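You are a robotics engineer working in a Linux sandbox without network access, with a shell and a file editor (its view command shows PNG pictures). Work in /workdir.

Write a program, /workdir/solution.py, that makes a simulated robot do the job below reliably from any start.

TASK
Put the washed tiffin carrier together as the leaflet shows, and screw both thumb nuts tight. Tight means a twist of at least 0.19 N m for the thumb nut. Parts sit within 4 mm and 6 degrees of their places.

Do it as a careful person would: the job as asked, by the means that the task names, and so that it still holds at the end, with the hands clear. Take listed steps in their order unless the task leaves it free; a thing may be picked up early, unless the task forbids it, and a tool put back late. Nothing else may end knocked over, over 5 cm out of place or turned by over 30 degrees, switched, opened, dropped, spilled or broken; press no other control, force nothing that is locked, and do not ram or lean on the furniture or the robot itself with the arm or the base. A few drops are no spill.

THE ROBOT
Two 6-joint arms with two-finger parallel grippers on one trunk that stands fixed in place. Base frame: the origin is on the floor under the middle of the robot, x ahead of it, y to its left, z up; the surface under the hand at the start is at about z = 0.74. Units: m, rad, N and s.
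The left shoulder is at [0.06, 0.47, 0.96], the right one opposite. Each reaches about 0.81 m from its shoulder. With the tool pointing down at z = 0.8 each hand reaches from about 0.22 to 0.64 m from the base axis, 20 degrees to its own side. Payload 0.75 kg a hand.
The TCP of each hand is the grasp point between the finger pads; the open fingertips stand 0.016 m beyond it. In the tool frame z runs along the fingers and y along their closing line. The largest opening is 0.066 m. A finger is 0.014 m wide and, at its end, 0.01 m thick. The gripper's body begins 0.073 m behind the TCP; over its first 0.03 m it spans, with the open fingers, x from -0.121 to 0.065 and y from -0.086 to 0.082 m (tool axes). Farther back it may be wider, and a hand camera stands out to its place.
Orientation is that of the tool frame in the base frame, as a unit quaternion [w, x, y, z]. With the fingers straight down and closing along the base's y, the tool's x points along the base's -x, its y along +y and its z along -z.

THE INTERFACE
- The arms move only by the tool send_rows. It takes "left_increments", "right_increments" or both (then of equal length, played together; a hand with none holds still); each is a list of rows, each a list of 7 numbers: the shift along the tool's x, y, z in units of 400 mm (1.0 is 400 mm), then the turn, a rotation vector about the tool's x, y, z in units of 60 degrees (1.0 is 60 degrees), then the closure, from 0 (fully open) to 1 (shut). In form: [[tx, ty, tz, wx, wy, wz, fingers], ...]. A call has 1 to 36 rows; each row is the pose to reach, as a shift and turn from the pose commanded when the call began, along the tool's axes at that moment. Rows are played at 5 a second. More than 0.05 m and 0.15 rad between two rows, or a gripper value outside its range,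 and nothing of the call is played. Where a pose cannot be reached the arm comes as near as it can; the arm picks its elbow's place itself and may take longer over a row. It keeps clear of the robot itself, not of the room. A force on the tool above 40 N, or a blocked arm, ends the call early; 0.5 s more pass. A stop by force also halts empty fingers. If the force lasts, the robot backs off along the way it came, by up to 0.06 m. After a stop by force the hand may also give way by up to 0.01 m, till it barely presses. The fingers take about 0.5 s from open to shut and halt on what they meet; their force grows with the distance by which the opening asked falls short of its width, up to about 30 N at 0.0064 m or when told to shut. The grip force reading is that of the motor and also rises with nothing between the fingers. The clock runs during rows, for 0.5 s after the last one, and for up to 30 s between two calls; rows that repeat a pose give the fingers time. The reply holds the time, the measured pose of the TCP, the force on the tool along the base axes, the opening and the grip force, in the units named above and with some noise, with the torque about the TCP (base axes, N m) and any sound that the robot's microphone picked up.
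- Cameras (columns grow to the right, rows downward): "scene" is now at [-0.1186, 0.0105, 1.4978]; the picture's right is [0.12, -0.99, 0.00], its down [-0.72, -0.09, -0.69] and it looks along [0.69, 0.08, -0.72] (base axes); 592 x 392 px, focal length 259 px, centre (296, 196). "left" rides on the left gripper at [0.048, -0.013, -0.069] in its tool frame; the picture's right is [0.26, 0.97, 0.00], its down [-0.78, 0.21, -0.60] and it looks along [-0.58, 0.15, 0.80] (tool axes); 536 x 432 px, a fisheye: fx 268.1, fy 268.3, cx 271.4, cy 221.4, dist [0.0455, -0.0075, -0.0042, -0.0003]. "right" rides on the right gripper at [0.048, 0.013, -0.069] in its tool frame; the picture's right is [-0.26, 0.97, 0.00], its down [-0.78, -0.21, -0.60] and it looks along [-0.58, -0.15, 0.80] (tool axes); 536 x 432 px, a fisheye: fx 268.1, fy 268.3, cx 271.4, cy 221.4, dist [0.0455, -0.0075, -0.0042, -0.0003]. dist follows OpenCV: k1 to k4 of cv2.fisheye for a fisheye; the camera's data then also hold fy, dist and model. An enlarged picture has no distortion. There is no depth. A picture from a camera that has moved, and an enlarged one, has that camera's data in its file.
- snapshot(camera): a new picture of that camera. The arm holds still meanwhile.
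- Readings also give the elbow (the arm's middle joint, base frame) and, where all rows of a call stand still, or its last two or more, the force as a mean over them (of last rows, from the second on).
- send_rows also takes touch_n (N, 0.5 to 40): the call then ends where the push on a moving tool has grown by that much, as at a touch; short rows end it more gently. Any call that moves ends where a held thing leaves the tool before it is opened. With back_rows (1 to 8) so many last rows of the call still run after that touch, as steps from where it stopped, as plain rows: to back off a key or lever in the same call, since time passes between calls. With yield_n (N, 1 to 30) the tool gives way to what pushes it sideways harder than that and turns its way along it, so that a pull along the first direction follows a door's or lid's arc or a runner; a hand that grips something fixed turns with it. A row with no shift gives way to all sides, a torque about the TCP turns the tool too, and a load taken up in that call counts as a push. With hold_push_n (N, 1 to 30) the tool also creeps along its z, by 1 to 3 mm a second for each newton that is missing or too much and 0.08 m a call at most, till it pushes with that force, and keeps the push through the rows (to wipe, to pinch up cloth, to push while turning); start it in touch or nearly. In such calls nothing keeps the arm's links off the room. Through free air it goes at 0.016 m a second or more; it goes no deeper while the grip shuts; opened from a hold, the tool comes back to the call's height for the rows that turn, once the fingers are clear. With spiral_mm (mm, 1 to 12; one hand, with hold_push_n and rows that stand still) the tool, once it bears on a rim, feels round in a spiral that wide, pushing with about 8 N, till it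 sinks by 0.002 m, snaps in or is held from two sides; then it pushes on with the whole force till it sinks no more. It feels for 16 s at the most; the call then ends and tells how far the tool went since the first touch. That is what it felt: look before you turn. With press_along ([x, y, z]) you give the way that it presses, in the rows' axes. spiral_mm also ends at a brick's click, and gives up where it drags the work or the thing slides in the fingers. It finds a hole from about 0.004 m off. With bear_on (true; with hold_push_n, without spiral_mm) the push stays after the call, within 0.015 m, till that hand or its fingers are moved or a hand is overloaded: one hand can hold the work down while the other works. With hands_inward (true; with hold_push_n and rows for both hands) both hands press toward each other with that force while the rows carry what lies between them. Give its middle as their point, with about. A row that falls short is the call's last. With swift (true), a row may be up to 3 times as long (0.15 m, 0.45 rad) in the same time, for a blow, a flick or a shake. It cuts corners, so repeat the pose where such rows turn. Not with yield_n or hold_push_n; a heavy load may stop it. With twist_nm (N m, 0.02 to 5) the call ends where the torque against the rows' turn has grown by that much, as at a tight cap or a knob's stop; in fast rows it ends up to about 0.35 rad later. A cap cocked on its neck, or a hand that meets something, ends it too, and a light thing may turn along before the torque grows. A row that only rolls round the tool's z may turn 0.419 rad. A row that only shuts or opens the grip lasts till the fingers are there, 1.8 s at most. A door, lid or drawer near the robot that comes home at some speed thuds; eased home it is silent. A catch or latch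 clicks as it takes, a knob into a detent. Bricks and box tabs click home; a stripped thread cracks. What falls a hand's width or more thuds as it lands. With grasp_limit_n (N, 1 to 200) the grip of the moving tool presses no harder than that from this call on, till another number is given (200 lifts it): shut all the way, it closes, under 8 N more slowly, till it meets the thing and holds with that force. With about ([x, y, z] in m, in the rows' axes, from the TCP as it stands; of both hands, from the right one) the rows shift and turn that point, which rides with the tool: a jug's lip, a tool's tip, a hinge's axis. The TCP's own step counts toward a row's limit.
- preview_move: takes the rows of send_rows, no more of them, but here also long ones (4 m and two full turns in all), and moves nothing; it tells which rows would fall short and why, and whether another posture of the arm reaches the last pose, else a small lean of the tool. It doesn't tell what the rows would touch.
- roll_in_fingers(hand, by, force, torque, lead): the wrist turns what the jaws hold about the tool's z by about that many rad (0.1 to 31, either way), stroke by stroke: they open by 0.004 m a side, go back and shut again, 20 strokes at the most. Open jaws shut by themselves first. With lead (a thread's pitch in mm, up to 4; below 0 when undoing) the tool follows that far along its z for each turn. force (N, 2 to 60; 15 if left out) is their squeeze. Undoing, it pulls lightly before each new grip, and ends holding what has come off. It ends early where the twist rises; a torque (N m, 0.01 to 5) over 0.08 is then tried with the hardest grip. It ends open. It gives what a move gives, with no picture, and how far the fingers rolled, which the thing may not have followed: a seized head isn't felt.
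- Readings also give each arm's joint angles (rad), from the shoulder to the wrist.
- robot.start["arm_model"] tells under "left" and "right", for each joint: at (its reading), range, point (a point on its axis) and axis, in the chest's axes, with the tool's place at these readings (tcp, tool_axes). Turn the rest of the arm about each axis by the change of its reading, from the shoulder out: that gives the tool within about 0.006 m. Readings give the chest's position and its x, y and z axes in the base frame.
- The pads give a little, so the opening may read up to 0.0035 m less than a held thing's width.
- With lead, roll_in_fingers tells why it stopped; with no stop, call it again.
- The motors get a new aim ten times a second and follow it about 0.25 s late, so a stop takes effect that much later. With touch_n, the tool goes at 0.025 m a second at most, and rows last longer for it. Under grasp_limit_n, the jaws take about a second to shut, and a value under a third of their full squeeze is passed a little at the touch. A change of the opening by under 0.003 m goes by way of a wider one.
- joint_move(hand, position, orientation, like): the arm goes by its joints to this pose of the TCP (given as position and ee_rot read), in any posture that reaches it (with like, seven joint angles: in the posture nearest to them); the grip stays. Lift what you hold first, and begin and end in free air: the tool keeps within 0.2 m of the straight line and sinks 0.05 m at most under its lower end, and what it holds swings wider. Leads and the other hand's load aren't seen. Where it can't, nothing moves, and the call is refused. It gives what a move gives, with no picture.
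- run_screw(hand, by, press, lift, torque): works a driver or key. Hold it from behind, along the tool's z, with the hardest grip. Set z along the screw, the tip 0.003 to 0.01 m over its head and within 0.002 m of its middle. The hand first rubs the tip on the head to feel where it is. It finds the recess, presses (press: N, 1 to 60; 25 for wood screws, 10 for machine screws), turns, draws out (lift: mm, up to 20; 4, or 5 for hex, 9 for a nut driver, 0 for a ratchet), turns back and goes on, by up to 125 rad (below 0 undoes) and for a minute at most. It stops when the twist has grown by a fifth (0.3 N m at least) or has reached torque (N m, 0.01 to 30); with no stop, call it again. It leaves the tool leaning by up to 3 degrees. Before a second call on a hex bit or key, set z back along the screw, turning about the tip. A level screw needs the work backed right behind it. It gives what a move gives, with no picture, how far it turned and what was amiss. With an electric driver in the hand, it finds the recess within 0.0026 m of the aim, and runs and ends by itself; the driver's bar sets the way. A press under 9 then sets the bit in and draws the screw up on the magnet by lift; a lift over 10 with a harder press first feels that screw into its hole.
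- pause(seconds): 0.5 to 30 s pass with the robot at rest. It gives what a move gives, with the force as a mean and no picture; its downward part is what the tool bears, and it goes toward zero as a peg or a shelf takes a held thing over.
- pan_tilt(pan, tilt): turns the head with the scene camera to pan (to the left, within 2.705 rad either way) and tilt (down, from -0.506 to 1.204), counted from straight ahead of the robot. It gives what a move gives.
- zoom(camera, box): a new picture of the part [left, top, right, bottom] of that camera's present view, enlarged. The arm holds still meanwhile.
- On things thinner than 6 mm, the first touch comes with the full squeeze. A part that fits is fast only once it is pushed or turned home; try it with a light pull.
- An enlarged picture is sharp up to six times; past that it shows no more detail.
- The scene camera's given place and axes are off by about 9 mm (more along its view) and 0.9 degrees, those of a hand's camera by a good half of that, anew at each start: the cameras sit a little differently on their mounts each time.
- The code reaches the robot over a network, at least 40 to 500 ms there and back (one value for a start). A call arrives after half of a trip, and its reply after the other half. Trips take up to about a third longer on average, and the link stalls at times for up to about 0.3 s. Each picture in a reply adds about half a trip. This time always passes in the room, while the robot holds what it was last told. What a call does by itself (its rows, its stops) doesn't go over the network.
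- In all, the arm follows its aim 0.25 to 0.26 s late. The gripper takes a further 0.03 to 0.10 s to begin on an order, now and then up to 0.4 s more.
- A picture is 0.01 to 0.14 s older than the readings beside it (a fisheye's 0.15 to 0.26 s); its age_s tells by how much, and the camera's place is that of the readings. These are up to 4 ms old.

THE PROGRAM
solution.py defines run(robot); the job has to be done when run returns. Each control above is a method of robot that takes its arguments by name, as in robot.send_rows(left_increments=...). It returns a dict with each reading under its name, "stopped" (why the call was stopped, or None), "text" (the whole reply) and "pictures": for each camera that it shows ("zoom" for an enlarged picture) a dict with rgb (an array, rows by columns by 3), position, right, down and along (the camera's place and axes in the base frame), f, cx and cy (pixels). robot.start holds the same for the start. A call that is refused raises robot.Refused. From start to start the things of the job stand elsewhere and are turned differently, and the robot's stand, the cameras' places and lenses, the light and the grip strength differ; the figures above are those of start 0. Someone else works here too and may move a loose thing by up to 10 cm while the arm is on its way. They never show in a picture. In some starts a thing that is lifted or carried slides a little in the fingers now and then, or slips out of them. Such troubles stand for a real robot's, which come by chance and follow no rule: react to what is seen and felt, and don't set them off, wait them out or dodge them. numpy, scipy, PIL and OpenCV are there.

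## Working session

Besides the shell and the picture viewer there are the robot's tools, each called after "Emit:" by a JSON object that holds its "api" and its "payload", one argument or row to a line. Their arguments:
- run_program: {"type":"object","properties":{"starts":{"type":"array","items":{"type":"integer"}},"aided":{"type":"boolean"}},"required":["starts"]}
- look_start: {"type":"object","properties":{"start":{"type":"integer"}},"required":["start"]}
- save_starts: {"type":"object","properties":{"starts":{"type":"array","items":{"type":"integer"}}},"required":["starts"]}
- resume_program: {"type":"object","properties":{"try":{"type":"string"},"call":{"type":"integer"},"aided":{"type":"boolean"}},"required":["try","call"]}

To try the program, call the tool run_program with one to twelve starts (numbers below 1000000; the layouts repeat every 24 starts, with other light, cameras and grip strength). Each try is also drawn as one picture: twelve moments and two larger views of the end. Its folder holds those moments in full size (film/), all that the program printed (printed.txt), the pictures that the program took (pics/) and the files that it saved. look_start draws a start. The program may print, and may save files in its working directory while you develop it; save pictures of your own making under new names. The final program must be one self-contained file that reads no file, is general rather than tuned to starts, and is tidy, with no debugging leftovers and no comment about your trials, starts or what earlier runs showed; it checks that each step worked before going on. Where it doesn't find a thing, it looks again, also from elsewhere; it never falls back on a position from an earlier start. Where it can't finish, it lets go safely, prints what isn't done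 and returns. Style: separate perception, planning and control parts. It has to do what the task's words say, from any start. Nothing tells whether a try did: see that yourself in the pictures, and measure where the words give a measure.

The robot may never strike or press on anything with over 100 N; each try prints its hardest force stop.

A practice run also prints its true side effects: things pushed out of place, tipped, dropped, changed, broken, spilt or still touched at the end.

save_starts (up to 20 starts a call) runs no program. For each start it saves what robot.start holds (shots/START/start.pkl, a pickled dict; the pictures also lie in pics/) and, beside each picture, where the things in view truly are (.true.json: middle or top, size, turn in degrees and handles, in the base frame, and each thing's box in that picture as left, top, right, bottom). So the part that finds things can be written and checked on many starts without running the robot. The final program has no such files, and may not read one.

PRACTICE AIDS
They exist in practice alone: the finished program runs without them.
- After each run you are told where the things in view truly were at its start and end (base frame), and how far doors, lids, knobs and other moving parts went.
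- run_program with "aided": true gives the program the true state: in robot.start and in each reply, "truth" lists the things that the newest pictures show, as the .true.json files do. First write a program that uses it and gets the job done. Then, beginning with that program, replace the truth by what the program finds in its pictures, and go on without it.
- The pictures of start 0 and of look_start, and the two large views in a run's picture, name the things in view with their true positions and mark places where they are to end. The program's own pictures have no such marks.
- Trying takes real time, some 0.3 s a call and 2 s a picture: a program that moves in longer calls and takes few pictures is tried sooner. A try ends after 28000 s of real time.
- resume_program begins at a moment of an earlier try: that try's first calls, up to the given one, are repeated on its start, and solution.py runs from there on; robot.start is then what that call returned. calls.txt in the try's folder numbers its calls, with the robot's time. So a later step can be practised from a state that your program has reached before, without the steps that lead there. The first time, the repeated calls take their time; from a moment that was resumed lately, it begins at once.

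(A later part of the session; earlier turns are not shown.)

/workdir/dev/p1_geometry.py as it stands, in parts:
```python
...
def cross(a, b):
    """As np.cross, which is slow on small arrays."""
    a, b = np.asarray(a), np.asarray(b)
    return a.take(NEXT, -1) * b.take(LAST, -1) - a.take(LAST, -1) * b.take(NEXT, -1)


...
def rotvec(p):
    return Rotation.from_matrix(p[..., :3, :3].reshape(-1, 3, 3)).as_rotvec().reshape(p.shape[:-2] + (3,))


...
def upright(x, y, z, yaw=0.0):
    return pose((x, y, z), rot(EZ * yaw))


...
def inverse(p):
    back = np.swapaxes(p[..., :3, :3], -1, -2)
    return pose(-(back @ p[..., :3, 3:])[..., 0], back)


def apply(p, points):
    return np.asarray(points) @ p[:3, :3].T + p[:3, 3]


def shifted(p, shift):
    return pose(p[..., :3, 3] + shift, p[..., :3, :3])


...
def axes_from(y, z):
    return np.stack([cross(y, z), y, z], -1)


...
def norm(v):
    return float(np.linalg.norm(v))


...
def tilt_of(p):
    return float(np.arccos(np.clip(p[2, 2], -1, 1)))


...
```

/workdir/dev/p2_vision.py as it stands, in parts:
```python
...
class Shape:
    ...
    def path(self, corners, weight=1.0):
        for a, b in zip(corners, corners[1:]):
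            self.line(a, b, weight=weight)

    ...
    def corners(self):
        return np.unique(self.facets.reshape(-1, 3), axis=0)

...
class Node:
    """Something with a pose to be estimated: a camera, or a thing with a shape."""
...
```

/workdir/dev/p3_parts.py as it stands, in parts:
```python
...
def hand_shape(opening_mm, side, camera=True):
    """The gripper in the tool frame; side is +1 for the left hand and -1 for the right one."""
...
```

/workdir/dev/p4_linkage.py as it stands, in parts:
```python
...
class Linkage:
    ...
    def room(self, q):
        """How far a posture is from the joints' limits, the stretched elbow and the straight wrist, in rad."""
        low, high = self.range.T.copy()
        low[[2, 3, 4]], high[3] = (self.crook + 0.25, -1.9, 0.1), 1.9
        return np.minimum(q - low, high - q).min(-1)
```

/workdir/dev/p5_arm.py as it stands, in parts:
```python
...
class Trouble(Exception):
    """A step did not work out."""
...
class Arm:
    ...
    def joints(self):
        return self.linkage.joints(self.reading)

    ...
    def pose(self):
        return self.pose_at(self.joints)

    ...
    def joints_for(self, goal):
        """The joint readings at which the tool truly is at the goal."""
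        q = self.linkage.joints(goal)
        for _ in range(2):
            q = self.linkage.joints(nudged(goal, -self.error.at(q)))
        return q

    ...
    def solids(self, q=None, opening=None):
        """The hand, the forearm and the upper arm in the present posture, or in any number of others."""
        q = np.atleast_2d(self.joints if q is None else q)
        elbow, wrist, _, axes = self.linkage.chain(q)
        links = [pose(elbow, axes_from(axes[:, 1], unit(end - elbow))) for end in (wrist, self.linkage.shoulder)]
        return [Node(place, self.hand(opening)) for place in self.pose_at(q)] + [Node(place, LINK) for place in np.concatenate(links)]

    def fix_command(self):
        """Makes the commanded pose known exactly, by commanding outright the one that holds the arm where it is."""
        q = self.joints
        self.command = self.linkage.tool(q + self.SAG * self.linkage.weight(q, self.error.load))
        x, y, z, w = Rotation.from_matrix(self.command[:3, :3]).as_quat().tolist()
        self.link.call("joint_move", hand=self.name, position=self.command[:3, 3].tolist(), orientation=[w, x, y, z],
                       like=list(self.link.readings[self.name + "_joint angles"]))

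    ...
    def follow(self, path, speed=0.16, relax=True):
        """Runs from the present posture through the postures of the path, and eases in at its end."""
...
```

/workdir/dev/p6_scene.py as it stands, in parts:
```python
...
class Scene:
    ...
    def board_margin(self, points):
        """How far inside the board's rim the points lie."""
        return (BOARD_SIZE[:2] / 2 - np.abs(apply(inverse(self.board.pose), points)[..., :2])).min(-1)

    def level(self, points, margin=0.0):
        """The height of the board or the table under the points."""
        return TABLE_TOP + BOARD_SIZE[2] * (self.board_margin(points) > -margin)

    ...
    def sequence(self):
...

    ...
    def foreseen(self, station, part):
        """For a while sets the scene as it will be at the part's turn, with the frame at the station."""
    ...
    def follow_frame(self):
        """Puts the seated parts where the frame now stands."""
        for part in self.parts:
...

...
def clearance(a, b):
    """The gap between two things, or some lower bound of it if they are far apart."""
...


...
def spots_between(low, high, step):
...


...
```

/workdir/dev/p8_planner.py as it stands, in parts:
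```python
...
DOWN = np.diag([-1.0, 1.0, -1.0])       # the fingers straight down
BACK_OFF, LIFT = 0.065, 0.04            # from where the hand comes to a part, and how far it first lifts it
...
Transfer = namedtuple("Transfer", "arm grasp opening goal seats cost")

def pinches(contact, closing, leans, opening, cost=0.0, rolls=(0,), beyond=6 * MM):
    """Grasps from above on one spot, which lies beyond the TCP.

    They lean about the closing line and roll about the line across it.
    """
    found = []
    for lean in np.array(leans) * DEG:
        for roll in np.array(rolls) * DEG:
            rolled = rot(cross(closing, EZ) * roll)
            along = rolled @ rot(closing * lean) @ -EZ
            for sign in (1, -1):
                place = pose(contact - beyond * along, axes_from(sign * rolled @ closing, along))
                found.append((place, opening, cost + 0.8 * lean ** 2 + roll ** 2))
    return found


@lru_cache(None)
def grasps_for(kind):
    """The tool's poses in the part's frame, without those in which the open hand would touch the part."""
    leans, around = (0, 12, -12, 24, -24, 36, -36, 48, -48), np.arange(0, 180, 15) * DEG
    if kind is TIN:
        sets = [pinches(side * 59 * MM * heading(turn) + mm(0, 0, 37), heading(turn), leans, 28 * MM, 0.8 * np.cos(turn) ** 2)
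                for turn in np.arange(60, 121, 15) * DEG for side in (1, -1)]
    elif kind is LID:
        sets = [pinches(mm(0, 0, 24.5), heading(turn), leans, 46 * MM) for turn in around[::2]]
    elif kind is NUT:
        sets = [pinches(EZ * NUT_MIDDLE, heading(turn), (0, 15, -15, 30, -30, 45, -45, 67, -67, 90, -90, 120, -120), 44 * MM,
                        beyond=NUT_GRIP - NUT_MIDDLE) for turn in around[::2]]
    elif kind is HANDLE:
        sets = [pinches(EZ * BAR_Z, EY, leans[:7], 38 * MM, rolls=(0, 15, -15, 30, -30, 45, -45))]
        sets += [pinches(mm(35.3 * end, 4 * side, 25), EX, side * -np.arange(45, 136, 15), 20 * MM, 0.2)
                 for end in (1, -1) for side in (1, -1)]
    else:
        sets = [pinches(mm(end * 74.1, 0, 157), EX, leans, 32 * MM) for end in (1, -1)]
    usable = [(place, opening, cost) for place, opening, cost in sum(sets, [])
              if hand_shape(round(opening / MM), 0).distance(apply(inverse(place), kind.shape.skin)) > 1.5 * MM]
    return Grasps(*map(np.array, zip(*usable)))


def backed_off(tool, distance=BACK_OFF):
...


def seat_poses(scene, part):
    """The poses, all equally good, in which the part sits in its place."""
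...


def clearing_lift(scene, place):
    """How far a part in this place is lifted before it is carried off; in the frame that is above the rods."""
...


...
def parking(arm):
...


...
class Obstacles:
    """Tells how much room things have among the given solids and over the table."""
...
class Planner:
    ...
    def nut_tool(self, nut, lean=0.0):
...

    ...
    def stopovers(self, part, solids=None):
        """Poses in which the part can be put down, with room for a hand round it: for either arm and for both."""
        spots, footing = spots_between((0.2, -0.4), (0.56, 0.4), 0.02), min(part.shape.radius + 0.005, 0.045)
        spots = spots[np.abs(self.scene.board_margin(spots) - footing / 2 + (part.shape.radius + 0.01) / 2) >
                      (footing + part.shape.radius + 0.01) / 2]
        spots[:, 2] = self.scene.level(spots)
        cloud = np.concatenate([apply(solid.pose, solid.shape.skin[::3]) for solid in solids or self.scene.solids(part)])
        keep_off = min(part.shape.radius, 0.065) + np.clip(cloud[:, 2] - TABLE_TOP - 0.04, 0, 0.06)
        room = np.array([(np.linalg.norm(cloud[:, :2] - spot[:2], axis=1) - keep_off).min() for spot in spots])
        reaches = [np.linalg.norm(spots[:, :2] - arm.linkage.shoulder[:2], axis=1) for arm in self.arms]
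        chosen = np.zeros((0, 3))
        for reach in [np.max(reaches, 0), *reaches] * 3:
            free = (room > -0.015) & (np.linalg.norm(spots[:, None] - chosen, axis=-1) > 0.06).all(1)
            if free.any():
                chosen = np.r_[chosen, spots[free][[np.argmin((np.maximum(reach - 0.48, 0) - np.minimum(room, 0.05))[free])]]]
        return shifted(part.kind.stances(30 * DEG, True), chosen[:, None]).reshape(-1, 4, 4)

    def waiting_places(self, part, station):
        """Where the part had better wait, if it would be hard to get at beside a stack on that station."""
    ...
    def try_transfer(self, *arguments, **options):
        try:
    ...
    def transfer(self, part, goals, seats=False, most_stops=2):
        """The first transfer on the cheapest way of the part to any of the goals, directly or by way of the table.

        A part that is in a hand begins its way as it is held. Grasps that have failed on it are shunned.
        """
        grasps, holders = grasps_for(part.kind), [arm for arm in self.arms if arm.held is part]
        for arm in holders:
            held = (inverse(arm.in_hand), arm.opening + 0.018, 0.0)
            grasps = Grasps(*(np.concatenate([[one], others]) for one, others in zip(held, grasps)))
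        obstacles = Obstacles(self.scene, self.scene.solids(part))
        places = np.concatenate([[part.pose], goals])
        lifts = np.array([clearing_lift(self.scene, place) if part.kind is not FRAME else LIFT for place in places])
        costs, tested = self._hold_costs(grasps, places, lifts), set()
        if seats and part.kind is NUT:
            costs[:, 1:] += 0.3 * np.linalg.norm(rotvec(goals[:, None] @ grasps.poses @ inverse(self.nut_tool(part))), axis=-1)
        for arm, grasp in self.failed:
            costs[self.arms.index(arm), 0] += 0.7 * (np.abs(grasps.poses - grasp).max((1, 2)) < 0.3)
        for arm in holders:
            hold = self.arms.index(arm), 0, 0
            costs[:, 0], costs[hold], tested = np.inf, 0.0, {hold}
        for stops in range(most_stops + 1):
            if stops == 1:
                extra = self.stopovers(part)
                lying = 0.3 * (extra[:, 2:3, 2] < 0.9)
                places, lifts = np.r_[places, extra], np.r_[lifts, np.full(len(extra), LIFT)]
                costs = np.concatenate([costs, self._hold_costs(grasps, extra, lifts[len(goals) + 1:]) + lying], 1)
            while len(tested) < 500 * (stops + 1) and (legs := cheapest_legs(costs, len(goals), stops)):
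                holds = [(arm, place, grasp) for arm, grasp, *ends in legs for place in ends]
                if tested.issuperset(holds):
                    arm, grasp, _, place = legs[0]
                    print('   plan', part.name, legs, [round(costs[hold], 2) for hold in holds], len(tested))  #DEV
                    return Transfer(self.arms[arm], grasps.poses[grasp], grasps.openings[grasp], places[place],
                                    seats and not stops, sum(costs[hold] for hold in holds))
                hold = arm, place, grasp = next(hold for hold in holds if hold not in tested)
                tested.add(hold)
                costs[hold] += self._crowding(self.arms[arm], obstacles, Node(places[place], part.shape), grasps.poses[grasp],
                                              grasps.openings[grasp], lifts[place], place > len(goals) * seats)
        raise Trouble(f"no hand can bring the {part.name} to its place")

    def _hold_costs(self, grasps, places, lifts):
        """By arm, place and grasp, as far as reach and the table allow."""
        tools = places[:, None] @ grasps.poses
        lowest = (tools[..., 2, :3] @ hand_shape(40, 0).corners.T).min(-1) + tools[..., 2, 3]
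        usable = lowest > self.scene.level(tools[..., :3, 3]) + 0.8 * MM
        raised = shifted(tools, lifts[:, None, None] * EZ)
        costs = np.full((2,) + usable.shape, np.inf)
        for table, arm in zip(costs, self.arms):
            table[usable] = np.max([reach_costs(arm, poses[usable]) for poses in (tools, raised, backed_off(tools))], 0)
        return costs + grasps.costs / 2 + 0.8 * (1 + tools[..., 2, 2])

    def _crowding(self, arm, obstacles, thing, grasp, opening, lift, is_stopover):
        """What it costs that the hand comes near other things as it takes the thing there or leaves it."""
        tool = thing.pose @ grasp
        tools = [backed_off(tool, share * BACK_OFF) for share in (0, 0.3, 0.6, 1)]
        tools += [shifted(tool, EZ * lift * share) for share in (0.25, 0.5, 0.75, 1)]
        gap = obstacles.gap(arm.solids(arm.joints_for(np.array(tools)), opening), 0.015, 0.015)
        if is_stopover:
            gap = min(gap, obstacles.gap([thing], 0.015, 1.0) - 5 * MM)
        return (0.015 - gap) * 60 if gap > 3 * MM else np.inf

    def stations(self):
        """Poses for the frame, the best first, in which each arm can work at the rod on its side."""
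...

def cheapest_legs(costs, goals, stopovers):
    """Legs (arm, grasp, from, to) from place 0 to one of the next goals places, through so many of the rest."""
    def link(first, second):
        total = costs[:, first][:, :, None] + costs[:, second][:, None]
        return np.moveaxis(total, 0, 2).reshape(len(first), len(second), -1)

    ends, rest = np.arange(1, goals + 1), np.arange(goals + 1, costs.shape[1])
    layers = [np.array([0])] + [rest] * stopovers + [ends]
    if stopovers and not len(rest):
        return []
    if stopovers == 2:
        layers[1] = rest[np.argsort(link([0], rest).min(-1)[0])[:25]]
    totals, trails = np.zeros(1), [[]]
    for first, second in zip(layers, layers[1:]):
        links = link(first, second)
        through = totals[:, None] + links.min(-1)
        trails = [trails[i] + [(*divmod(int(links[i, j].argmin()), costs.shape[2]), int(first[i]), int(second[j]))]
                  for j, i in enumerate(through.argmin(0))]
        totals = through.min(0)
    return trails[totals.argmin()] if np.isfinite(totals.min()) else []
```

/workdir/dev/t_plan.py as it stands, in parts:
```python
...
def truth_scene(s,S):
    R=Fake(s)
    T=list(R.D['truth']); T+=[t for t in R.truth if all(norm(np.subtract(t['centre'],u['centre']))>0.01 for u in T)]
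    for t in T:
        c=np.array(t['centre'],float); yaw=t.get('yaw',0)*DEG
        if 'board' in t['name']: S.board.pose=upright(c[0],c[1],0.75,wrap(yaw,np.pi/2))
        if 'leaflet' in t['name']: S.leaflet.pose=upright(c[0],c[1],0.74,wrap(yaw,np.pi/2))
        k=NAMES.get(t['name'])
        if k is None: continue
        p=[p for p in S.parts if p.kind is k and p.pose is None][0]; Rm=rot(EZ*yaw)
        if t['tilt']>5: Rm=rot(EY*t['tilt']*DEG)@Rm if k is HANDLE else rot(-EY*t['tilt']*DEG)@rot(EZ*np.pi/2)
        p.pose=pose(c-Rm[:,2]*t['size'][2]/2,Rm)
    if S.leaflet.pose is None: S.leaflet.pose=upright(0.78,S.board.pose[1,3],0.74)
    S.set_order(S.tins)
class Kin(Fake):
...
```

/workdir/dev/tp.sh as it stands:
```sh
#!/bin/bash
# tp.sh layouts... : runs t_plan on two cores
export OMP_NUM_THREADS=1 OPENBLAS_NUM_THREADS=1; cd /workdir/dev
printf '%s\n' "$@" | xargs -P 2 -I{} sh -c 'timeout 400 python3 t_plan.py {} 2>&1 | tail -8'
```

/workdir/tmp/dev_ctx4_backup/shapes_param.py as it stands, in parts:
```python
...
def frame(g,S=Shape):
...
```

```bash
cd /workdir/dev; python3 - <<'E'
s=open('p8_planner.py').read()
s=s.replace('''        spots, footing = spots_between((0.2, -0.4), (0.56, 0.4), 0.02), min(part.shape.radius + 0.005, 0.045)
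        spots = spots[np.abs(self.scene.board_margin(spots) - footing / 2 + (part.shape.radius + 0.01) / 2) >
                      (footing + part.shape.radius + 0.01) / 2]
''','''        spots = spots_between((0.2, -0.4), (0.56, 0.4), 0.02)
        margins = self.scene.board_margin(spots)
        spots = spots[(margins > min(part.shape.radius + 0.005, 0.045)) | (margins < -part.shape.radius - 0.01)]
''')
open('p8_planner.py','w').write(s)
E
cat > t_why.py <<'E'
import sys; sys.path.insert(0,'/workdir/dev')
from t_plan import *
def setup(s):
    R=Kin(s); job=Job(R); S=job.scene; truth_scene(s,S)
    for a in job.arms: a.fix_command(); a.follow(a.joints_for(parking(a)[None]))
    return job,S,job.planner
def why(job,part,place,lift=LIFT,top=6):
    S=job.scene; P=job.planner; g=grasps_for(part.kind); c=P._hold_costs(g,place[None],np.array([lift]))[:,0]; ob=Obstacles(S,S.solids(part))
    print(part.name,place[:3,3].round(3),'tilt',round(tilt_of(place)/DEG),'reachable',np.isfinite(c).sum(1))
    for a,arm in enumerate(job.arms):
        ks=np.argsort(c[a])[:np.isfinite(c[a]).sum()]
        cr=np.array([P._crowding(arm,ob,Node(place,part.shape),g.poses[k],g.openings[k],lift,False) for k in ks])
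        print(' ',arm.name,'clear',np.isfinite(cr).sum(),[(int(k),round(float(c[a,k]),2),round(float(x),2),round(tilt_of(place@g.poses[k]@pose(rotation=DOWN))/DEG)) for k,x in zip(ks,cr) if np.isfinite(x)][:top])
        for k,x in list(zip(ks,cr))[:3]:
            if np.isinf(x):
                sol=arm.solids(arm.joints_for(np.array([place@g.poses[k],backed_off(place@g.poses[k])])),g.openings[k])
                print('     ',k,'lean',round(tilt_of(place@g.poses[k]@pose(rotation=DOWN))/DEG),[(getattr(o,'name','furn'),round(min(clearance(n,o) for n in sol)*1000)) for o in S.solids(part) if min(clearance(n,o) for n in sol)<0.005],'floor',round(min((apply(n.pose,n.shape.skin)[:,2]-S.level(apply(n.pose,n.shape.skin),0.002)).min() for n in sol)*1000))
if __name__=='__main__':
    job,S,P=setup(int(sys.argv[1])); st=next(P.stations())
    for part in S.sequence():
        if part.name!=sys.argv[2]: continue
        print('NOW'); why(job,part,part.pose)
        with S.foreseen(st,part):
            print('LATER'); why(job,part,part.pose)
E
export OMP_NUM_THREADS=1 OPENBLAS_NUM_THREADS=1; python3 t_why.py 2 nut;  python3 t_why.py 1 nut; python3 t_why.py 15 handle
```

```text
   station [0.355 0.006] [ 0.    -0.075  0.     0.     0.    -0.175] 0.67
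NOW
nut [0.608 0.123 0.74 ] tilt 0 reachable [8 0]
  left clear 0 []
      6 lean 30 [('tin', 0), ('handle', -11)] floor 2
      7 lean 30 [('handle', -7)] floor 2
      33 lean 30 [('handle', -12)] floor 2
  right clear 0 []
LATER
nut [0.608 0.123 0.74 ] tilt 0 reachable [8 0]
  left clear 7 [(6, 0.73, 0.0, 30), (7, 0.73, 0.0, 30), (33, 0.76, 0.0, 30), (32, 0.76, 0.0, 30), (37, 1.11, 0.0, 45), (142, 1.25, 0.26, 45)]
  right clear 0 []
NOW
nut [0.207 0.108 0.746] tilt 45 reachable [10  0]
  left clear 1 [(14, 0.61, 0.0, 22)]
      3 lean 30 [('furn', -22)] floor 6
      2 lean 30 [('furn', -19)] floor 5
      6 lean 15 [('furn', -20)] floor 6
  right clear 0 []
LATER
nut [0.207 0.108 0.746] tilt 45 reachable [10  0]
  left clear 0 []
      3 lean 30 [('furn', -22)] floor 6
      2 lean 30 [('furn', -19)] floor 5
      6 lean 15 [('furn', -20)] floor 6
  right clear 0 []
   station [ 0.348 -0.01 ] [-0.038  0.05   0.     0.     0.     0.   ] 0.62
NOW
nut [ 0.305 -0.19   0.75 ] tilt 0 reachable [ 1 60]
  left clear 0 []
      90 lean 45 [('frame', -1)] floor 1
  right clear 33 [(0, 0.0, 0.0, 0), (1, 0.0, 0.0, 0), (53, 0.0, 0.0, 0), (105, 0.0, 0.35, 0), (104, 0.0, 0.35, 0), (78, 0.0, 0.04, 0)]
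      27 lean 0 [('frame', -16)] floor 5
LATER
nut [ 0.305 -0.19   0.75 ] tilt 0 reachable [ 1 60]
  left clear 0 []
      90 lean 45 [('tin', -7), ('tin', -26), ('lid', -28), ('frame', -11), ('handle', 3)] floor 1
  right clear 36 [(0, 0.0, 0.0, 0), (1, 0.0, 0.41, 0), (27, 0.0, 0.0, 0), (105, 0.0, 0.37, 0), (104, 0.0, 0.0, 0), (78, 0.0, 0.0, 0)]
NOW
nut [ 0.426 -0.186  0.75 ] tilt 0 reachable [ 0 58]
  left clear 0 []
  right clear 19 [(26, 0.0, 0.0, 0), (27, 0.0, 0.17, 0), (104, 0.0, 0.41, 0), (79, 0.0, 0.57, 0), (28, 0.05, 0.0, 15), (29, 0.05, 0.17, 15)]
      1 lean 0 [('frame', -8)] floor 4
LATER
nut [ 0.426 -0.186  0.75 ] tilt 0 reachable [ 0 58]
  left clear 0 []
  right clear 44 [(1, 0.0, 0.0, 0), (26, 0.0, 0.0, 0), (27, 0.0, 0.28, 0), (52, 0.0, 0.0, 0), (104, 0.0, 0.0, 0), (78, 0.0, 0.0, 0)]
   station [0.358 0.005] [-0.012  0.112  0.     0.     0.    -1.396] 1.0
NOW
handle [ 0.6   -0.121  0.754] tilt 93 reachable [0 0]
  left clear 0 []
  right clear 0 []
LATER
handle [ 0.6   -0.121  0.754] tilt 93 reachable [0 0]
  left clear 0 []
  right clear 0 []
```

```bash
cd /workdir/dev; cat > /tmp/d3.py <<'E'
import sys; sys.path.insert(0,'/workdir/dev')
from t_why import *
for s in (15,23):
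  job,S,P=setup(s); h=S.handle; print(h.pose.round(2)); g=grasps_for(HANDLE); arm=job.arms[1]
  for k,(p,o) in enumerate(zip(g.poses,g.openings)):
    t=h.pose@p
    if o<0.03 and t[2,2]<-0.3 and t[2,0]<0.1:
        low=(t[2,:3]@hand_shape(40,0).corners.T).min()+t[2,3]
        print(k,(p[:3,3]*1000).round(),t[:3,2].round(2),'low %.4f level %.2f'%(low,S.level(t[:3,3])),arm.linkage.room(arm.linkage.joints(np.array([t,shifted(t,EZ*0.04),backed_off(t)]))).round(2))
# handover map
job,S,P=setup(0); g=grasps_for(NUT)
print('nut on the board, best cost of the right arm; columns y'); ys=np.arange(-0.1,0.21,0.03); print('     ',ys.round(2))
for x in np.arange(0.2,0.66,0.04):
    c=P._hold_costs(g,np.array([upright(x,y,S.level(np.array([x,y,0]))) for y in ys]),np.full(len(ys),LIFT))[1].min(1); print('%.2f'%x,c.round(1))
print('nut on the left rod by the right arm; columns y of rod'); ys=np.arange(-0.02,0.11,0.02); print('     ',ys.round(2))
for p in S.parts:
    if p.kind is not FRAME: p.pose=None
for x in np.arange(0.31,0.42,0.02):
    row=[]
    for y in ys:
        S.frame.pose=upright(x,y-ROD_X,0.75,np.pi/2)
        for p in [*S.tins,S.lid,S.handle]: p.seated=True
        S.follow_frame(); nut=S.nuts[0]; nut.seat=pose((ROD_X,0,THREAD_START)); goals=seat_poses(S,nut)[::2]; ob=Obstacles(S,S.solids(nut))
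        c=P._hold_costs(g,goals,np.full(len(goals),0.02))[1][:,:26]; best=np.inf
        for i in np.argsort(c.ravel())[:np.isfinite(c).sum()]:
            a,b=divmod(i,26)
            if c[a,b]<best: best=min(best,c[a,b]+P._crowding(job.arms[1],ob,Node(goals[a],nut.shape),g.poses[b],g.openings[b],0.02,False))
        row.append(best)
    print('%.2f'%x,np.round(row,1))
E
export OMP_NUM_THREADS=1 OPENBLAS_NUM_THREADS=1; python3 /tmp/d3.py
```

```text
[[-0.01 -0.05  1.    0.6 ]
 [-0.99  0.14  0.   -0.12]
 [-0.14 -0.99 -0.05  0.75]
 [ 0.    0.    0.    1.  ]]
108 [35. -8. 29.] [-0.74  0.1  -0.66] low 0.7353 level 0.74 [-0.25 -0.25 -0.25]
110 [35. -9. 28.] [-0.54  0.12 -0.83] low 0.7347 level 0.74 [-0.25 -0.25 -0.25]
112 [ 35. -10.  27.] [-0.31  0.13 -0.94] low 0.7350 level 0.74 [-0.25 -0.25 -0.25]
114 [ 35. -10.  25.] [-0.05  0.14 -0.99] low 0.7362 level 0.74 [-0.25 -0.25 -0.25]
115 [ 35. -10.  25.] [-0.05  0.14 -0.99] low 0.7363 level 0.74 [-0.25 -0.25 -0.25]
117 [ 35. -10.  23.] [ 0.21  0.13 -0.97] low 0.7354 level 0.74 [0.02 0.08 0.22]
128 [-35.  -8.  29.] [-0.74  0.1  -0.66] low 0.7451 level 0.74 [-0.25 -0.25 -0.25]
130 [-35.  -9.  28.] [-0.54  0.12 -0.83] low 0.7445 level 0.74 [-0.25 -0.25 -0.25]
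132 [-35. -10.  27.] [-0.31  0.13 -0.94] low 0.7448 level 0.74 [-0.25 -0.25 -0.25]
134 [-35. -10.  25.] [-0.05  0.14 -0.99] low 0.7460 level 0.74 [-0.25 -0.25 -0.25]
135 [-35. -10.  25.] [-0.05  0.14 -0.99] low 0.7461 level 0.74 [-0.25 -0.25 -0.25]
137 [-35. -10.  23.] [ 0.21  0.13 -0.97] low 0.7452 level 0.74 [-0.25 -0.25 -0.25]
[[-0.   -0.05  1.    0.6 ]
 [-1.    0.05  0.   -0.14]
 [-0.05 -1.   -0.05  0.75]
 [ 0.    0.    0.    1.  ]]
108 [35. -8. 29.] [-0.74  0.04 -0.67] low 0.7403 level 0.74 [-0.25 -0.25 -0.25]
110 [35. -9. 28.] [-0.54  0.05 -0.84] low 0.7397 level 0.74 [-0.25 -0.25 -0.25]
112 [ 35. -10.  27.] [-0.31  0.05 -0.95] low 0.7400 level 0.74 [-0.25 -0.25 -0.25]
114 [ 35. -10.  25.] [-0.05  0.05 -1.  ] low 0.7412 level 0.74 [-0.25 -0.25 -0.25]
115 [ 35. -10.  25.] [-0.05  0.05 -1.  ] low 0.7413 level 0.74 [-0.25 -0.25 -0.25]
117 [ 35. -10.  23.] [ 0.21  0.05 -0.98] low 0.7403 level 0.74 [0.   0.06 0.19]
128 [-35.  -8.  29.] [-0.74  0.04 -0.67] low 0.7440 level 0.74 [-0.25 -0.25 -0.25]
130 [-35.  -9.  28.] [-0.54  0.05 -0.84] low 0.7434 level 0.74 [-0.25 -0.25 -0.25]
132 [-35. -10.  27.] [-0.31  0.05 -0.95] low 0.7437 level 0.74 [-0.25 -0.25 -0.25]
134 [-35. -10.  25.] [-0.05  0.05 -1.  ] low 0.7449 level 0.74 [-0.25 -0.25 -0.25]
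135 [-35. -10.  25.] [-0.05  0.05 -1.  ] low 0.7450 level 0.74 [-0.25 -0.25 -0.25]
137 [-35. -10.  23.] [ 0.21  0.05 -0.98] low 0.7440 level 0.74 [-0.25 -0.25 -0.25]
nut on the board, best cost of the right arm; columns y
      [-0.1  -0.07 -0.04 -0.01  0.02  0.05  0.08  0.11  0.14  0.17  0.2 ]
0.20 [0.  0.  0.  0.  0.1 0.1 0.2 0.4 0.5 0.8 1.2]
0.24 [0.  0.  0.  0.1 0.1 0.1 0.3 0.4 0.6 0.9 1.2]
0.28 [0.  0.  0.  0.1 0.1 0.2 0.3 0.4 0.7 1.  1.3]
0.32 [0.  0.  0.1 0.1 0.1 0.3 0.4 0.5 0.8 1.3 inf]
0.36 [0.  0.1 0.1 0.1 0.2 0.4 0.5 0.7 1.1 1.4 inf]
0.40 [0.1 0.1 0.1 0.2 0.4 0.4 0.6 0.9 inf inf inf]
0.44 [0.1 0.1 0.2 0.4 0.4 0.6 0.9 1.4 inf inf inf]
0.48 [0.2 0.3 0.4 0.5 0.6 0.9 1.3 inf inf inf inf]
0.52 [0.3 0.4 0.5 0.7 1.  1.2 inf inf inf inf inf]
0.56 [0.5 0.6 0.8 1.1 1.3 inf inf inf inf inf inf]
0.60 [0.8 1.  1.3 inf inf inf inf inf inf inf inf]
0.64 [inf inf inf inf inf inf inf inf inf inf inf]
nut on the left rod by the right arm; columns y of rod
      [-0.02  0.    0.02  0.04  0.06  0.08  0.1 ]
0.31 [0.3 0.5 0.5 0.6 0.7 1.2 inf]
0.33 [0.5 0.5 0.5 0.6 0.9 inf inf]
0.35 [0.5 0.5 0.6 0.8 1.4 inf inf]
0.37 [0.5 0.5 0.7 1.1 inf inf inf]
0.39 [0.5 0.6 1.  inf inf inf inf]
0.41 [0.6 0.9 inf inf inf inf inf]
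```

```bash
cd /workdir/dev; python3 - <<'E'
s=open('p8_planner.py').read()
a=s.index("def pinches("); b=s.index("@lru_cache(None)\ndef grasps_for")
s=s[:a]+'''def pinches(contact, closing, leans, opening, cost=0.0, rolls=(0,), beyond=6 * MM, way=-EZ):
    """Grasps that come this way to one spot, which lies beyond the TCP.

    They lean about the closing line and roll about the line across it.
    """
    found = []
    for lean in np.array(leans) * DEG:
        for roll in np.array(rolls) * DEG:
            rolled = rot(cross(way, closing) * roll)
            along = rolled @ rot(closing * lean) @ way
            for sign in (1, -1):
                place = pose(contact - beyond * along, axes_from(sign * rolled @ closing, along))
                found.append((place, opening, cost + 0.8 * min(lean ** 2, 0.7) + roll ** 2))
    return found


'''+s[b:]
a=s.index("        sets += [pinches(mm(35.3"); b=s.index("    else:\n        sets = [pinches(mm(end")
s=s[:a]+'''        sets += [pinches(mm(x * end, 4 * side, z), closing, range(-45, 46, 15), 20 * MM, 0.4, beyond=8 * MM, way=-side * EY)
                 for x, z, closing in ((35.3, 25, EX), (35.3, 38, EX), (60, 1.5, EZ)) for end in (1, -1) for side in (1, -1)]
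'''+s[b:]
open('p8_planner.py','w').write(s)
s=open('t_plan.py').read()
s=s.replace("Rm=rot(EY*t['tilt']*DEG)@Rm if k is HANDLE","Rm=rot(EY*np.pi/2)@rot(-EZ*np.pi/2) if k is HANDLE")
open('t_plan.py','w').write(s)
E
cut -c1-160 ../tmp/plan1.txt | head -40
```

```text
   station [ 0.348 -0.01 ] [-0.038  0.05   0.     0.     0.     0.   ] 0.62
   plan nut [(1, 78, 0, 1)] [np.float64(0.0), np.float64(0.17)] 24
   plan nut [(0, 105, 0, 23)] [np.float64(0.21), np.float64(0.18)] 76
   plan nut [(0, 9, 0, 7)] [np.float64(1.04), np.float64(0.66)] 24
   plan nut [(0, 54, 0, 14)] [np.float64(0.05), np.float64(0.41)] 68
   plan nut [(0, 31, 0, 4)] [np.float64(0.46), np.float64(0.41)] 18
   plan nut [(0, 105, 0, 23)] [np.float64(0.09), np.float64(0.18)] 63
   plan handle [(1, 17, 0, 1)] [np.float64(0.14), np.float64(0.1)] 2
   plan frame [(1, 0, 0, 1)] [np.float64(0.0), np.float64(0.3)] 24
   plan frame [(1, 0, 0, 1)] [np.float64(0.0), np.float64(0.3)] 24
   plan frame [(1, 0, 0, 1)] [np.float64(0.0), np.float64(0.3)] 2
   plan nut [(1, 78, 0, 1)] [np.float64(0.0), np.float64(0.17)] 24
   plan nut [(0, 105, 0, 23)] [np.float64(0.21), np.float64(0.18)] 76
   plan nut [(0, 9, 0, 7)] [np.float64(1.04), np.float64(0.66)] 24
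   plan nut [(0, 54, 0, 14)] [np.float64(0.05), np.float64(0.41)] 68
   plan nut [(0, 31, 0, 4)] [np.float64(0.46), np.float64(0.41)] 18
   plan nut [(0, 105, 0, 23)] [np.float64(0.09), np.float64(0.18)] 63
   plan handle [(1, 17, 0, 1)] [np.float64(0.14), np.float64(0.1)] 2
   plan tin [(1, 65, 0, 1)] [np.float64(0.0), np.float64(0.07)] 2
   plan tin [(1, 0, 0, 1)] [np.float64(0.0), np.float64(0.07)] 2
   watch 474 1.38 [-0.23  0.13  0.05]
   plan tin [(0, 37, 0, 1)] [np.float64(0.03), np.float64(0.09)] 3
   plan tin [(0, 0, 0, 1)] [np.float64(0.0), np.float64(0.06)] 2
   watch 478 1.49 [-0.26 -0.15  0.05]
   plan tin [(0, 54, 0, 2)] [np.float64(0.04), np.float64(0.04)] 2
   plan tin [(0, 0, 0, 2)] [np.float64(0.0), np.float64(0.02)] 2
   watch 474 1.39 [-0.23 -0.13  0.05]
   plan lid [(1, 58, 0, 9)] [np.float64(0.04), np.float64(0.04)] 2
   plan lid [(1, 0, 0, 9)] [np.float64(0.0), np.float64(0.02)] 2
   watch 474 1.41 [-0.23  0.13  0.05]
   plan handle [(1, 17, 0, 1)] [np.float64(0.14), np.float64(0.1)] 2
   plan handle [(1, 0, 0, 1)] [np.float64(0.0), np.float64(0.04)] 2
   watch 474 1.38 [-0.23  0.13  0.05]
   plan nut [(1, 78, 0, 1)] [np.float64(0.0), np.float64(0.17)] 24
   plan nut [(1, 0, 0, 1)] [np.float64(0.0), np.float64(0.17)] 4
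   watch 442 1.64 [-0.23  0.2   0.05]
   watch 442 1.66 [-0.23  0.2   0.05]
```

```bash
cd /workdir/dev; cat > /tmp/d3.py <<'E'
import sys; sys.path.insert(0,'/workdir/dev')
from t_why import *
job,S,P=setup(1); st=next(P.stations()); nut=max(S.nuts,key=lambda n:n.pose[1,3])
W=P.waiting_places(nut,st); print(W[::12,:3,3].round(2))
so=P.stopovers(nut)[::24]; print(so[:,:3,3].round(2))
for p in so[::3]: why(job,nut,p,top=3)
t=time.time(); print(P.try_transfer(nut,W) is not None,time.time()-t)
E
export OMP_NUM_THREADS=1 OPENBLAS_NUM_THREADS=1; python3 /tmp/d3.py | grep -v plan
```

```text
   station [ 0.348 -0.01 ] [-0.038  0.05   0.     0.     0.     0.   ] 0.62
[[0.29 0.31 0.74]
 [0.29 0.37 0.74]
 [0.35 0.33 0.74]]
[[ 0.27 -0.01  0.75]
 [ 0.29  0.31  0.74]
 [ 0.41 -0.27  0.75]
 [ 0.27 -0.09  0.75]
 [ 0.29  0.37  0.74]
 [ 0.41 -0.35  0.75]
 [ 0.29  0.05  0.75]
 [ 0.35  0.33  0.74]
 [ 0.47 -0.25  0.75]]
nut [ 0.27 -0.01  0.75] tilt 0 reachable [49 52]
  left clear 25 [(30, 0.07, 0.0, 15), (4, 0.08, 0.0, 15), (56, 0.09, 0.01, 15)]
      57 lean 15 [('furn', -13)] floor 4
  right clear 30 [(108, 0.06, 0.0, 15), (3, 0.07, 0.0, 15), (28, 0.08, 0.11, 15)]
      109 lean 15 [('furn', -13)] floor 4
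nut [ 0.27 -0.09  0.75] tilt 0 reachable [24 60]
  left clear 13 [(9, 0.38, 0.19, 30), (8, 0.38, 0.0, 30), (30, 0.4, 0.0, 15)]
  right clear 34 [(1, 0.0, 0.0, 0), (26, 0.0, 0.0, 0), (27, 0.0, 0.0, 0)]
nut [0.29 0.05 0.75] tilt 0 reachable [53 40]
  left clear 13 [(105, 0.02, 0.67, 0), (131, 0.02, 0.16, 0), (130, 0.02, 0.26, 0)]
      0 lean 0 [('tin', 2)] floor 5
      26 lean 0 [('tin', -8)] floor 5
      52 lean 0 [('tin', -8), ('frame', -8)] floor 5
  right clear 12 [(134, 0.2, 0.14, 15), (3, 0.22, 0.5, 15), (2, 0.22, 0.5, 15)]
False 43.403263092041016
```

```bash
cd /workdir/dev; python3 - <<'E'
s=open('p8_planner.py').read()
a=s.index("def cheapest_legs(")
s=s[:a]+'''def cheapest_legs(costs, goals, stopovers):
    """Legs (arm, grasp, from, to) from place 0 to one of the next goals places, through so many of the rest."""
    number = np.arange(costs.shape[1])
    totals, stages = np.where(number == 0, 0.0, np.inf), []
    for allowed in [number > goals] * stopovers + [(number > 0) & (number <= goals)]:
        taken = costs + totals[:, None]
        brought = costs + taken.min(1, keepdims=True)
        totals = np.where(allowed, brought.min((0, 2)), np.inf)
        stages.append((taken, brought))
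    legs, place = [], int(totals.argmin())
    for taken, brought in reversed(stages) if np.isfinite(totals[place]) else ():
        arm, grasp = divmod(int(brought[:, place].argmin()), costs.shape[2])
        end, place = place, int(taken[arm, :, grasp].argmin())
        legs.insert(0, (arm, grasp, place, end))
    return legs
'''
a=s.index("        obstacles = Obstacles(self.scene, self.scene.solids(part))\n        places = np.concatenate"); b=s.index("    def _hold_costs(")
s=s[:a]+'''        obstacles = Obstacles(self.scene, self.scene.solids(part))
        places = np.concatenate([[part.pose], goals, self.stopovers(part)[:None if most_stops else 0]])
        lifts = np.array([clearing_lift(self.scene, place) if part.kind is not FRAME else LIFT for place in places])
        tools, ends = places[:, None] @ grasps.poses, slice(1, 1 + len(goals))
        costs = np.full((2,) + tools.shape[:2], np.inf)
        costs[:, :ends.stop] = self._hold_costs(tools[:ends.stop], lifts[:ends.stop]) + grasps.costs / 2
        tested = np.zeros(costs.shape, bool)
        if seats and part.kind is NUT:
            costs[:, ends] += 0.3 * np.linalg.norm(rotvec(tools[ends] @ inverse(self.nut_tool(part))), axis=-1)
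        for arm, grasp in self.failed:
            costs[self.arms.index(arm), 0] += 0.7 * (np.abs(grasps.poses - grasp).max((1, 2)) < 0.3)
        for arm in holders:
            hold = self.arms.index(arm), 0, 0
            costs[:, 0], costs[hold], tested[hold] = np.inf, 0.0, True
        for stops in range(most_stops + 1):
            if stops == 1:
                lying = 0.3 * (places[ends.stop:, 2:3, 2] < 0.9)
                costs[:, ends.stop:] = self._hold_costs(tools[ends.stop:], lifts[ends.stop:]) + grasps.costs / 2 + lying
            for _ in range(400):
                legs = cheapest_legs(costs, len(goals), stops)
                holds = [(arm, place, grasp) for arm, grasp, *both in legs for place in both]
                doubtful = [hold for hold in holds if not tested[hold]]
                if not doubtful:
                    break
                arm, place, grasp = doubtful[0]
                alike = (np.abs(tools[..., :3, :] - tools[place, grasp, :3]).max((2, 3)) < 1e-6) & ~tested[arm]
                tested[arm] |= alike
                costs[arm, alike] += self._crowding(self.arms[arm], obstacles, Node(places[place], part.shape), tools[place, grasp],
                                                    grasps.openings[grasp], lifts[place], place > len(goals) * seats)
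            if legs and not doubtful:
                arm, grasp, _, place = legs[0]
                print('   plan', part.name, legs, [round(float(costs[hold]), 2) for hold in holds], _)  #DEV
                return Transfer(self.arms[arm], grasps.poses[grasp], grasps.openings[grasp], places[place],
                                seats and not stops, sum(costs[hold] for hold in holds))
        raise Trouble(f"no hand can bring the {part.name} to its place")

'''+s[b:]
s=s.replace('''    def _hold_costs(self, grasps, places, lifts):
        """By arm, place and grasp, as far as reach and the table allow."""
        tools = places[:, None] @ grasps.poses
''','''    def _hold_costs(self, tools, lifts):
        """By arm, place and grasp, as far as reach and the table allow."""
''').replace("return costs + grasps.costs / 2 + 0.8 * (1 + tools[..., 2, 2])","return costs + 0.8 * (1 + tools[..., 2, 2])")
s=s.replace('''thing, grasp, opening, lift, is_stopover):
        """What it costs that the hand comes near other things as it takes the thing there or leaves it."""
        tool = thing.pose @ grasp
''','''thing, tool, opening, lift, is_stopover):
        """What it costs that the hand comes near other things as it takes the thing there or leaves it."""
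''')
s=s.replace("self.stopovers(part)[:None if most_stops else 0]])","self.stopovers(part) if most_stops else goals[:0]])")
s=s.replace("arm, grasp, _, place = legs[0]\n                print('   plan', part.name, legs, [round(float(costs[hold]), 2) for hold in holds], _)","arm, grasp, _, place = legs[0]\n                print('   plan', part.name, legs, [round(float(costs[hold]), 2) for hold in holds], tested.sum())")
open('p8_planner.py','w').write(s)
s=open('t_why.py').read()
s=s.replace("P._hold_costs(g,place[None],np.array([lift]))[:,0]","P._hold_costs((place@g.poses)[None],np.array([lift]))[:,0]+g.costs/2").replace("Node(place,part.shape),g.poses[k],","Node(place,part.shape),place@g.poses[k],")
open('t_why.py','w').write(s)
E
./tp.sh 1 2 3 6 7 8 15 23 9 10
```

```text
2 FAIL no hand can bring the nut to its place (3 undone) 50s rows 1478 [0.36 0.01] -1 Fl:0.3 tr:0.1 tl:0.1 tl:0.1 lr:0.1 hl:0.3 nl:1.4
1 ok 53s rows 2513 [ 0.35 -0.01] 0 Nr:1.1 Nl:0.4 Fr:0.3 tr:0.1 tl:0.1 tl:0.1 lr:0.1 hr:0.2 nr:0.2 nl:0.3
6 FAIL no hand can bring the tin to its place (7 undone) 28s rows 617 [0.41 0.  ] -2 Nr:0.4 Hr:2.3 Fr:0.4 tr:0.5 tl:0.2
3 ok 48s rows 2556 [0.36 0.  ] 1 Nr:0.3 Fl:0.4 Nl:1.9 tr:0.1 tl:0.1 tl:0.1 lr:0.1 hl:1.0 nr:0.2 nl:0.2
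7 ok 32s rows 2691 [ 0.37 -0.  ] 3 Nl:0.3 Hr:3.6 Fl:1.0 tr:0.5 tl:0.1 tl:0.5 lr:0.1 hr:0.5 nl:0.2 nr:0.2
8 ok 37s rows 2603 [0.36 0.  ] -1 Nl:0.4 Hr:2.9 Fl:0.4 tr:0.2 tl:0.1 tl:0.1 lr:0.1 hr:0.2 nl:0.2 nr:0.3
15 FAIL no hand can bring the handle to its place (5 undone) 47s rows 1009 [0.36 0.  ] -3 Nr:1.5 Nl:0.4 Fr:0.3 tr:0.1 tl:0.1 tl:0.1 lr:0.1
23 FAIL no hand can bring the handle to its place (5 undone) 35s rows 901 [ 0.35 -0.01] 0 Nl:1.4 Fr:0.3 tr:0.1 tl:0.2 tl:0.5 lr:0.1
9 ok 24s rows 2373 [ 0.35 -0.03] 4 Fr:0.3 tr:0.0 tl:0.1 tl:0.5 lr:0.1 hr:0.3 nr:0.2 nr:1.0
10 FAIL no hand can bring the nut to its place (3 undone) 30s rows 1521 [ 0.35 -0.01] 0 Fr:0.3 tr:0.1 tl:0.1 tl:0.4 lr:0.1 hr:0.5 nr:0.2
```

```bash
cd /workdir/dev; export OMP_NUM_THREADS=1 OPENBLAS_NUM_THREADS=1; (python3 t_why.py 6 tin | tail -18;  python3 t_why.py 10 nut; python3 t_why.py 15 handle;  python3 t_why.py 7 handle; python3 t_why.py 8 handle ) | cut -c1-200; grep -B1 -A3 'plan handle' ../tmp/plan7.txt | cut -c1-150 | tail -22
```

```text
  left clear 0 []
  right clear 37 [(43, 0.36, 0.0, 24), (44, 0.36, 0.0, 24), (71, 0.39, 0.0, 24), (70, 0.39, 0.0, 24), (66, 0.4, 0.0, 12), (67, 0.4, 0.0, 12)]
NOW
tin [0.452 0.154 0.75 ] tilt 0 reachable [86  0]
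  left clear 86 [(65, 0.01, 0.0, 0), (92, 0.03, 0.0, 0), (67, 0.04, 0.0, 12), (91, 0.04, 0.0, 0), (38, 0.05, 0.0, 0), (93, 0.06, 0.0, 12)]
  right clear 0 []
LATER
tin [0.452 0.154 0.75 ] tilt 0 reachable [86  0]
  left clear 46 [(65, 0.01, 0.0, 0), (92, 0.03, 0.0, 0), (67, 0.04, 0.0, 12), (91, 0.04, 0.0, 0), (38, 0.05, 0.0, 0), (93, 0.06, 0.0, 12)]
  right clear 0 []
NOW
tin [0.677 0.134 0.75 ] tilt 0 reachable [0 0]
  left clear 0 []
  right clear 0 []
LATER
tin [0.677 0.134 0.75 ] tilt 0 reachable [0 0]
  left clear 0 []
  right clear 0 []
   station [ 0.349 -0.013] [-0.038  0.112  0.     0.     0.     0.   ] 0.7
NOW
nut [ 0.349 -0.278  0.75 ] tilt 0 reachable [ 0 60]
  left clear 0 []
  right clear 27 [(52, 0.02, 0.0, 0), (105, 0.02, 0.0, 0), (130, 0.02, 0.0, 0), (131, 0.02, 0.0, 0), (2, 0.05, 0.42, 15), (3, 0.05, 0.5, 15)]
      0 lean 0 [('frame', -4)] floor 4
      1 lean 0 [('frame', -5)] floor 4
      27 lean 0 [('frame', -4)] floor 4
LATER
nut [ 0.349 -0.278  0.75 ] tilt 0 reachable [ 0 60]
  left clear 0 []
  right clear 57 [(0, 0.02, 0.0, 0), (1, 0.02, 0.0, 0), (27, 0.02, 0.0, 0), (26, 0.02, 0.0, 0), (52, 0.02, 0.0, 0), (104, 0.02, 0.0, 0)]
NOW
nut [ 0.221 -0.277  0.746] tilt 47 reachable [0 9]
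  left clear 0 []
  right clear 2 [(14, 0.33, 0.0, 20), (19, 1.18, 0.0, 43)]
      3 lean 32 [('furn', -20)] floor 6
      15 lean 20 [('furn', -14)] floor 6
LATER
nut [ 0.221 -0.277  0.746] tilt 47 reachable [0 9]
  left clear 0 []
  right clear 2 [(14, 0.33, 0.0, 20), (19, 1.18, 0.0, 43)]
      3 lean 32 [('furn', -20)] floor 6
      15 lean 20 [('furn', -14)] floor 6
   station [0.358 0.005] [-0.012  0.112  0.     0.     0.    -1.396] 1.0
NOW
handle [ 0.6   -0.121  0.752] tilt 90 reachable [0 7]
  left clear 0 []
  right clear 4 [(119, 1.06, 0.0, 30), (162, 1.22, 0.0, 30), (161, 1.22, 0.45, 30), (205, 1.29, 0.15, 30)]
LATER
handle [ 0.6   -0.121  0.752] tilt 90 reachable [0 7]
  left clear 0 []
  right clear 7 [(119, 1.06, 0.0, 30), (162, 1.22, 0.0, 30), (161, 1.22, 0.0, 30), (163, 1.26, 0.0, 45), (204, 1.29, 0.02, 30), (205, 1.29, 0.02, 30)]
   station [ 0.366 -0.002] [-0.088 -0.05   0.     0.     0.     1.571] 1.32
NOW
handle [ 0.516 -0.058  0.75 ] tilt 0 reachable [ 9 33]
  left clear 2 [(48, 1.01, 0.27, 38), (49, 1.01, 0.26, 38)]
      77 lean 46 [('frame', -8)] floor 40
  right clear 29 [(46, 0.3, 0.0, 28), (47, 0.3, 0.0, 28), (18, 0.34, 0.0, 19), (19, 0.34, 0.0, 19), (23, 0.4, 0.0, 32), (42, 0.42, 0.0, 24)]
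LATER
handle [ 0.516 -0.058  0.75 ] tilt 0 reachable [ 9 33]
  left clear 0 []
      48 lean 38 [('tin', -13), ('tin', -21), ('lid', -22), ('frame', 1)] floor 41
      49 lean 38 [('tin', 3), ('tin', -3), ('lid', -11)] floor 40
      77 lean 46 [('tin', -4), ('tin', -21), ('lid', -17)] floor 40
  right clear 17 [(47, 0.3, 0.42, 28), (19, 0.34, 0.0, 19), (23, 0.4, 0.0, 32), (9, 0.61, 0.0, 30), (15, 0.66, 0.49, 12), (27, 0.69, 0.0, 46)]
      46 lean 28 [('tin', -9), ('tin', -10), ('frame', -14)] floor 45
      18 lean 19 [('tin', -2), ('frame', -1)] floor 45
   station [0.357 0.003] [-0.075  0.     0.     0.     0.     0.   ] 0.93
NOW
handle [ 0.607 -0.012  0.75 ] tilt 0 reachable [0 6]
  left clear 0 []
  right clear 2 [(80, 1.5, 0.25, 55), (81, 1.5, 0.0, 55)]
      24 lean 46 [('frame', 3)] floor 39
      25 lean 46 [('frame', 3)] floor 39
LATER
handle [ 0.607 -0.012  0.75 ] tilt 0 reachable [0 6]
  left clear 0 []
  right clear 5 [(24, 1.24, 0.0, 46), (25, 1.24, 0.0, 46), (80, 1.5, 0.0, 55), (81, 1.5, 0.0, 55), (110, 1.51, 0.0, 45)]
   plan handle [(1, 33, 0, 2)] [0.34, 0.13] 4
   plan handle [(1, 33, 0, 2)] [0.43, 0.13] 4
   plan handle [(1, 36, 0, 2)] [0.68, 0.28] 7
   plan handle [(1, 41, 0, 1)] [1.96, 1.69] 56
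   plan handle [(1, 41, 0, 1)] [1.96, 1.69] 56
   plan handle [(1, 0, 0, 1)] [0.0, 1.36] 3
   plan frame [(0, 28, 0, 1)] [0.41, 0.61] 4
   plan frame [(0, 28, 0, 1)] [0.41, 0.61] 4
   plan frame [(0, 0, 0, 1)] [0.0, 0.45] 2
--
   plan nut [(1, 53, 0, 15)] [0.06, 0.19] 66
   plan handle [(1, 56, 0, 2)] [0.33, 0.14] 3
   plan tin [(1, 116, 0, 1)] [0.39, 0.14] 24
   plan tin [(1, 0, 0, 1)] [0.0, 0.04] 2
   watch 478 1.52 [-0.26  0.15  0.05]
--
   watch 474 1.47 [-0.23  0.13  0.05]
   plan handle [(1, 56, 0, 2)] [0.33, 0.14] 3
   plan handle [(1, 0, 0, 2)] [0.0, 0.07] 2
   watch 482 1.41 [-0.19  0.11  0.08]
   plan nut [(0, 105, 0, 23)] [0.0, 0.2] 52
   plan nut [(0, 0, 0, 23)] [0.0, 0.2] 4
```

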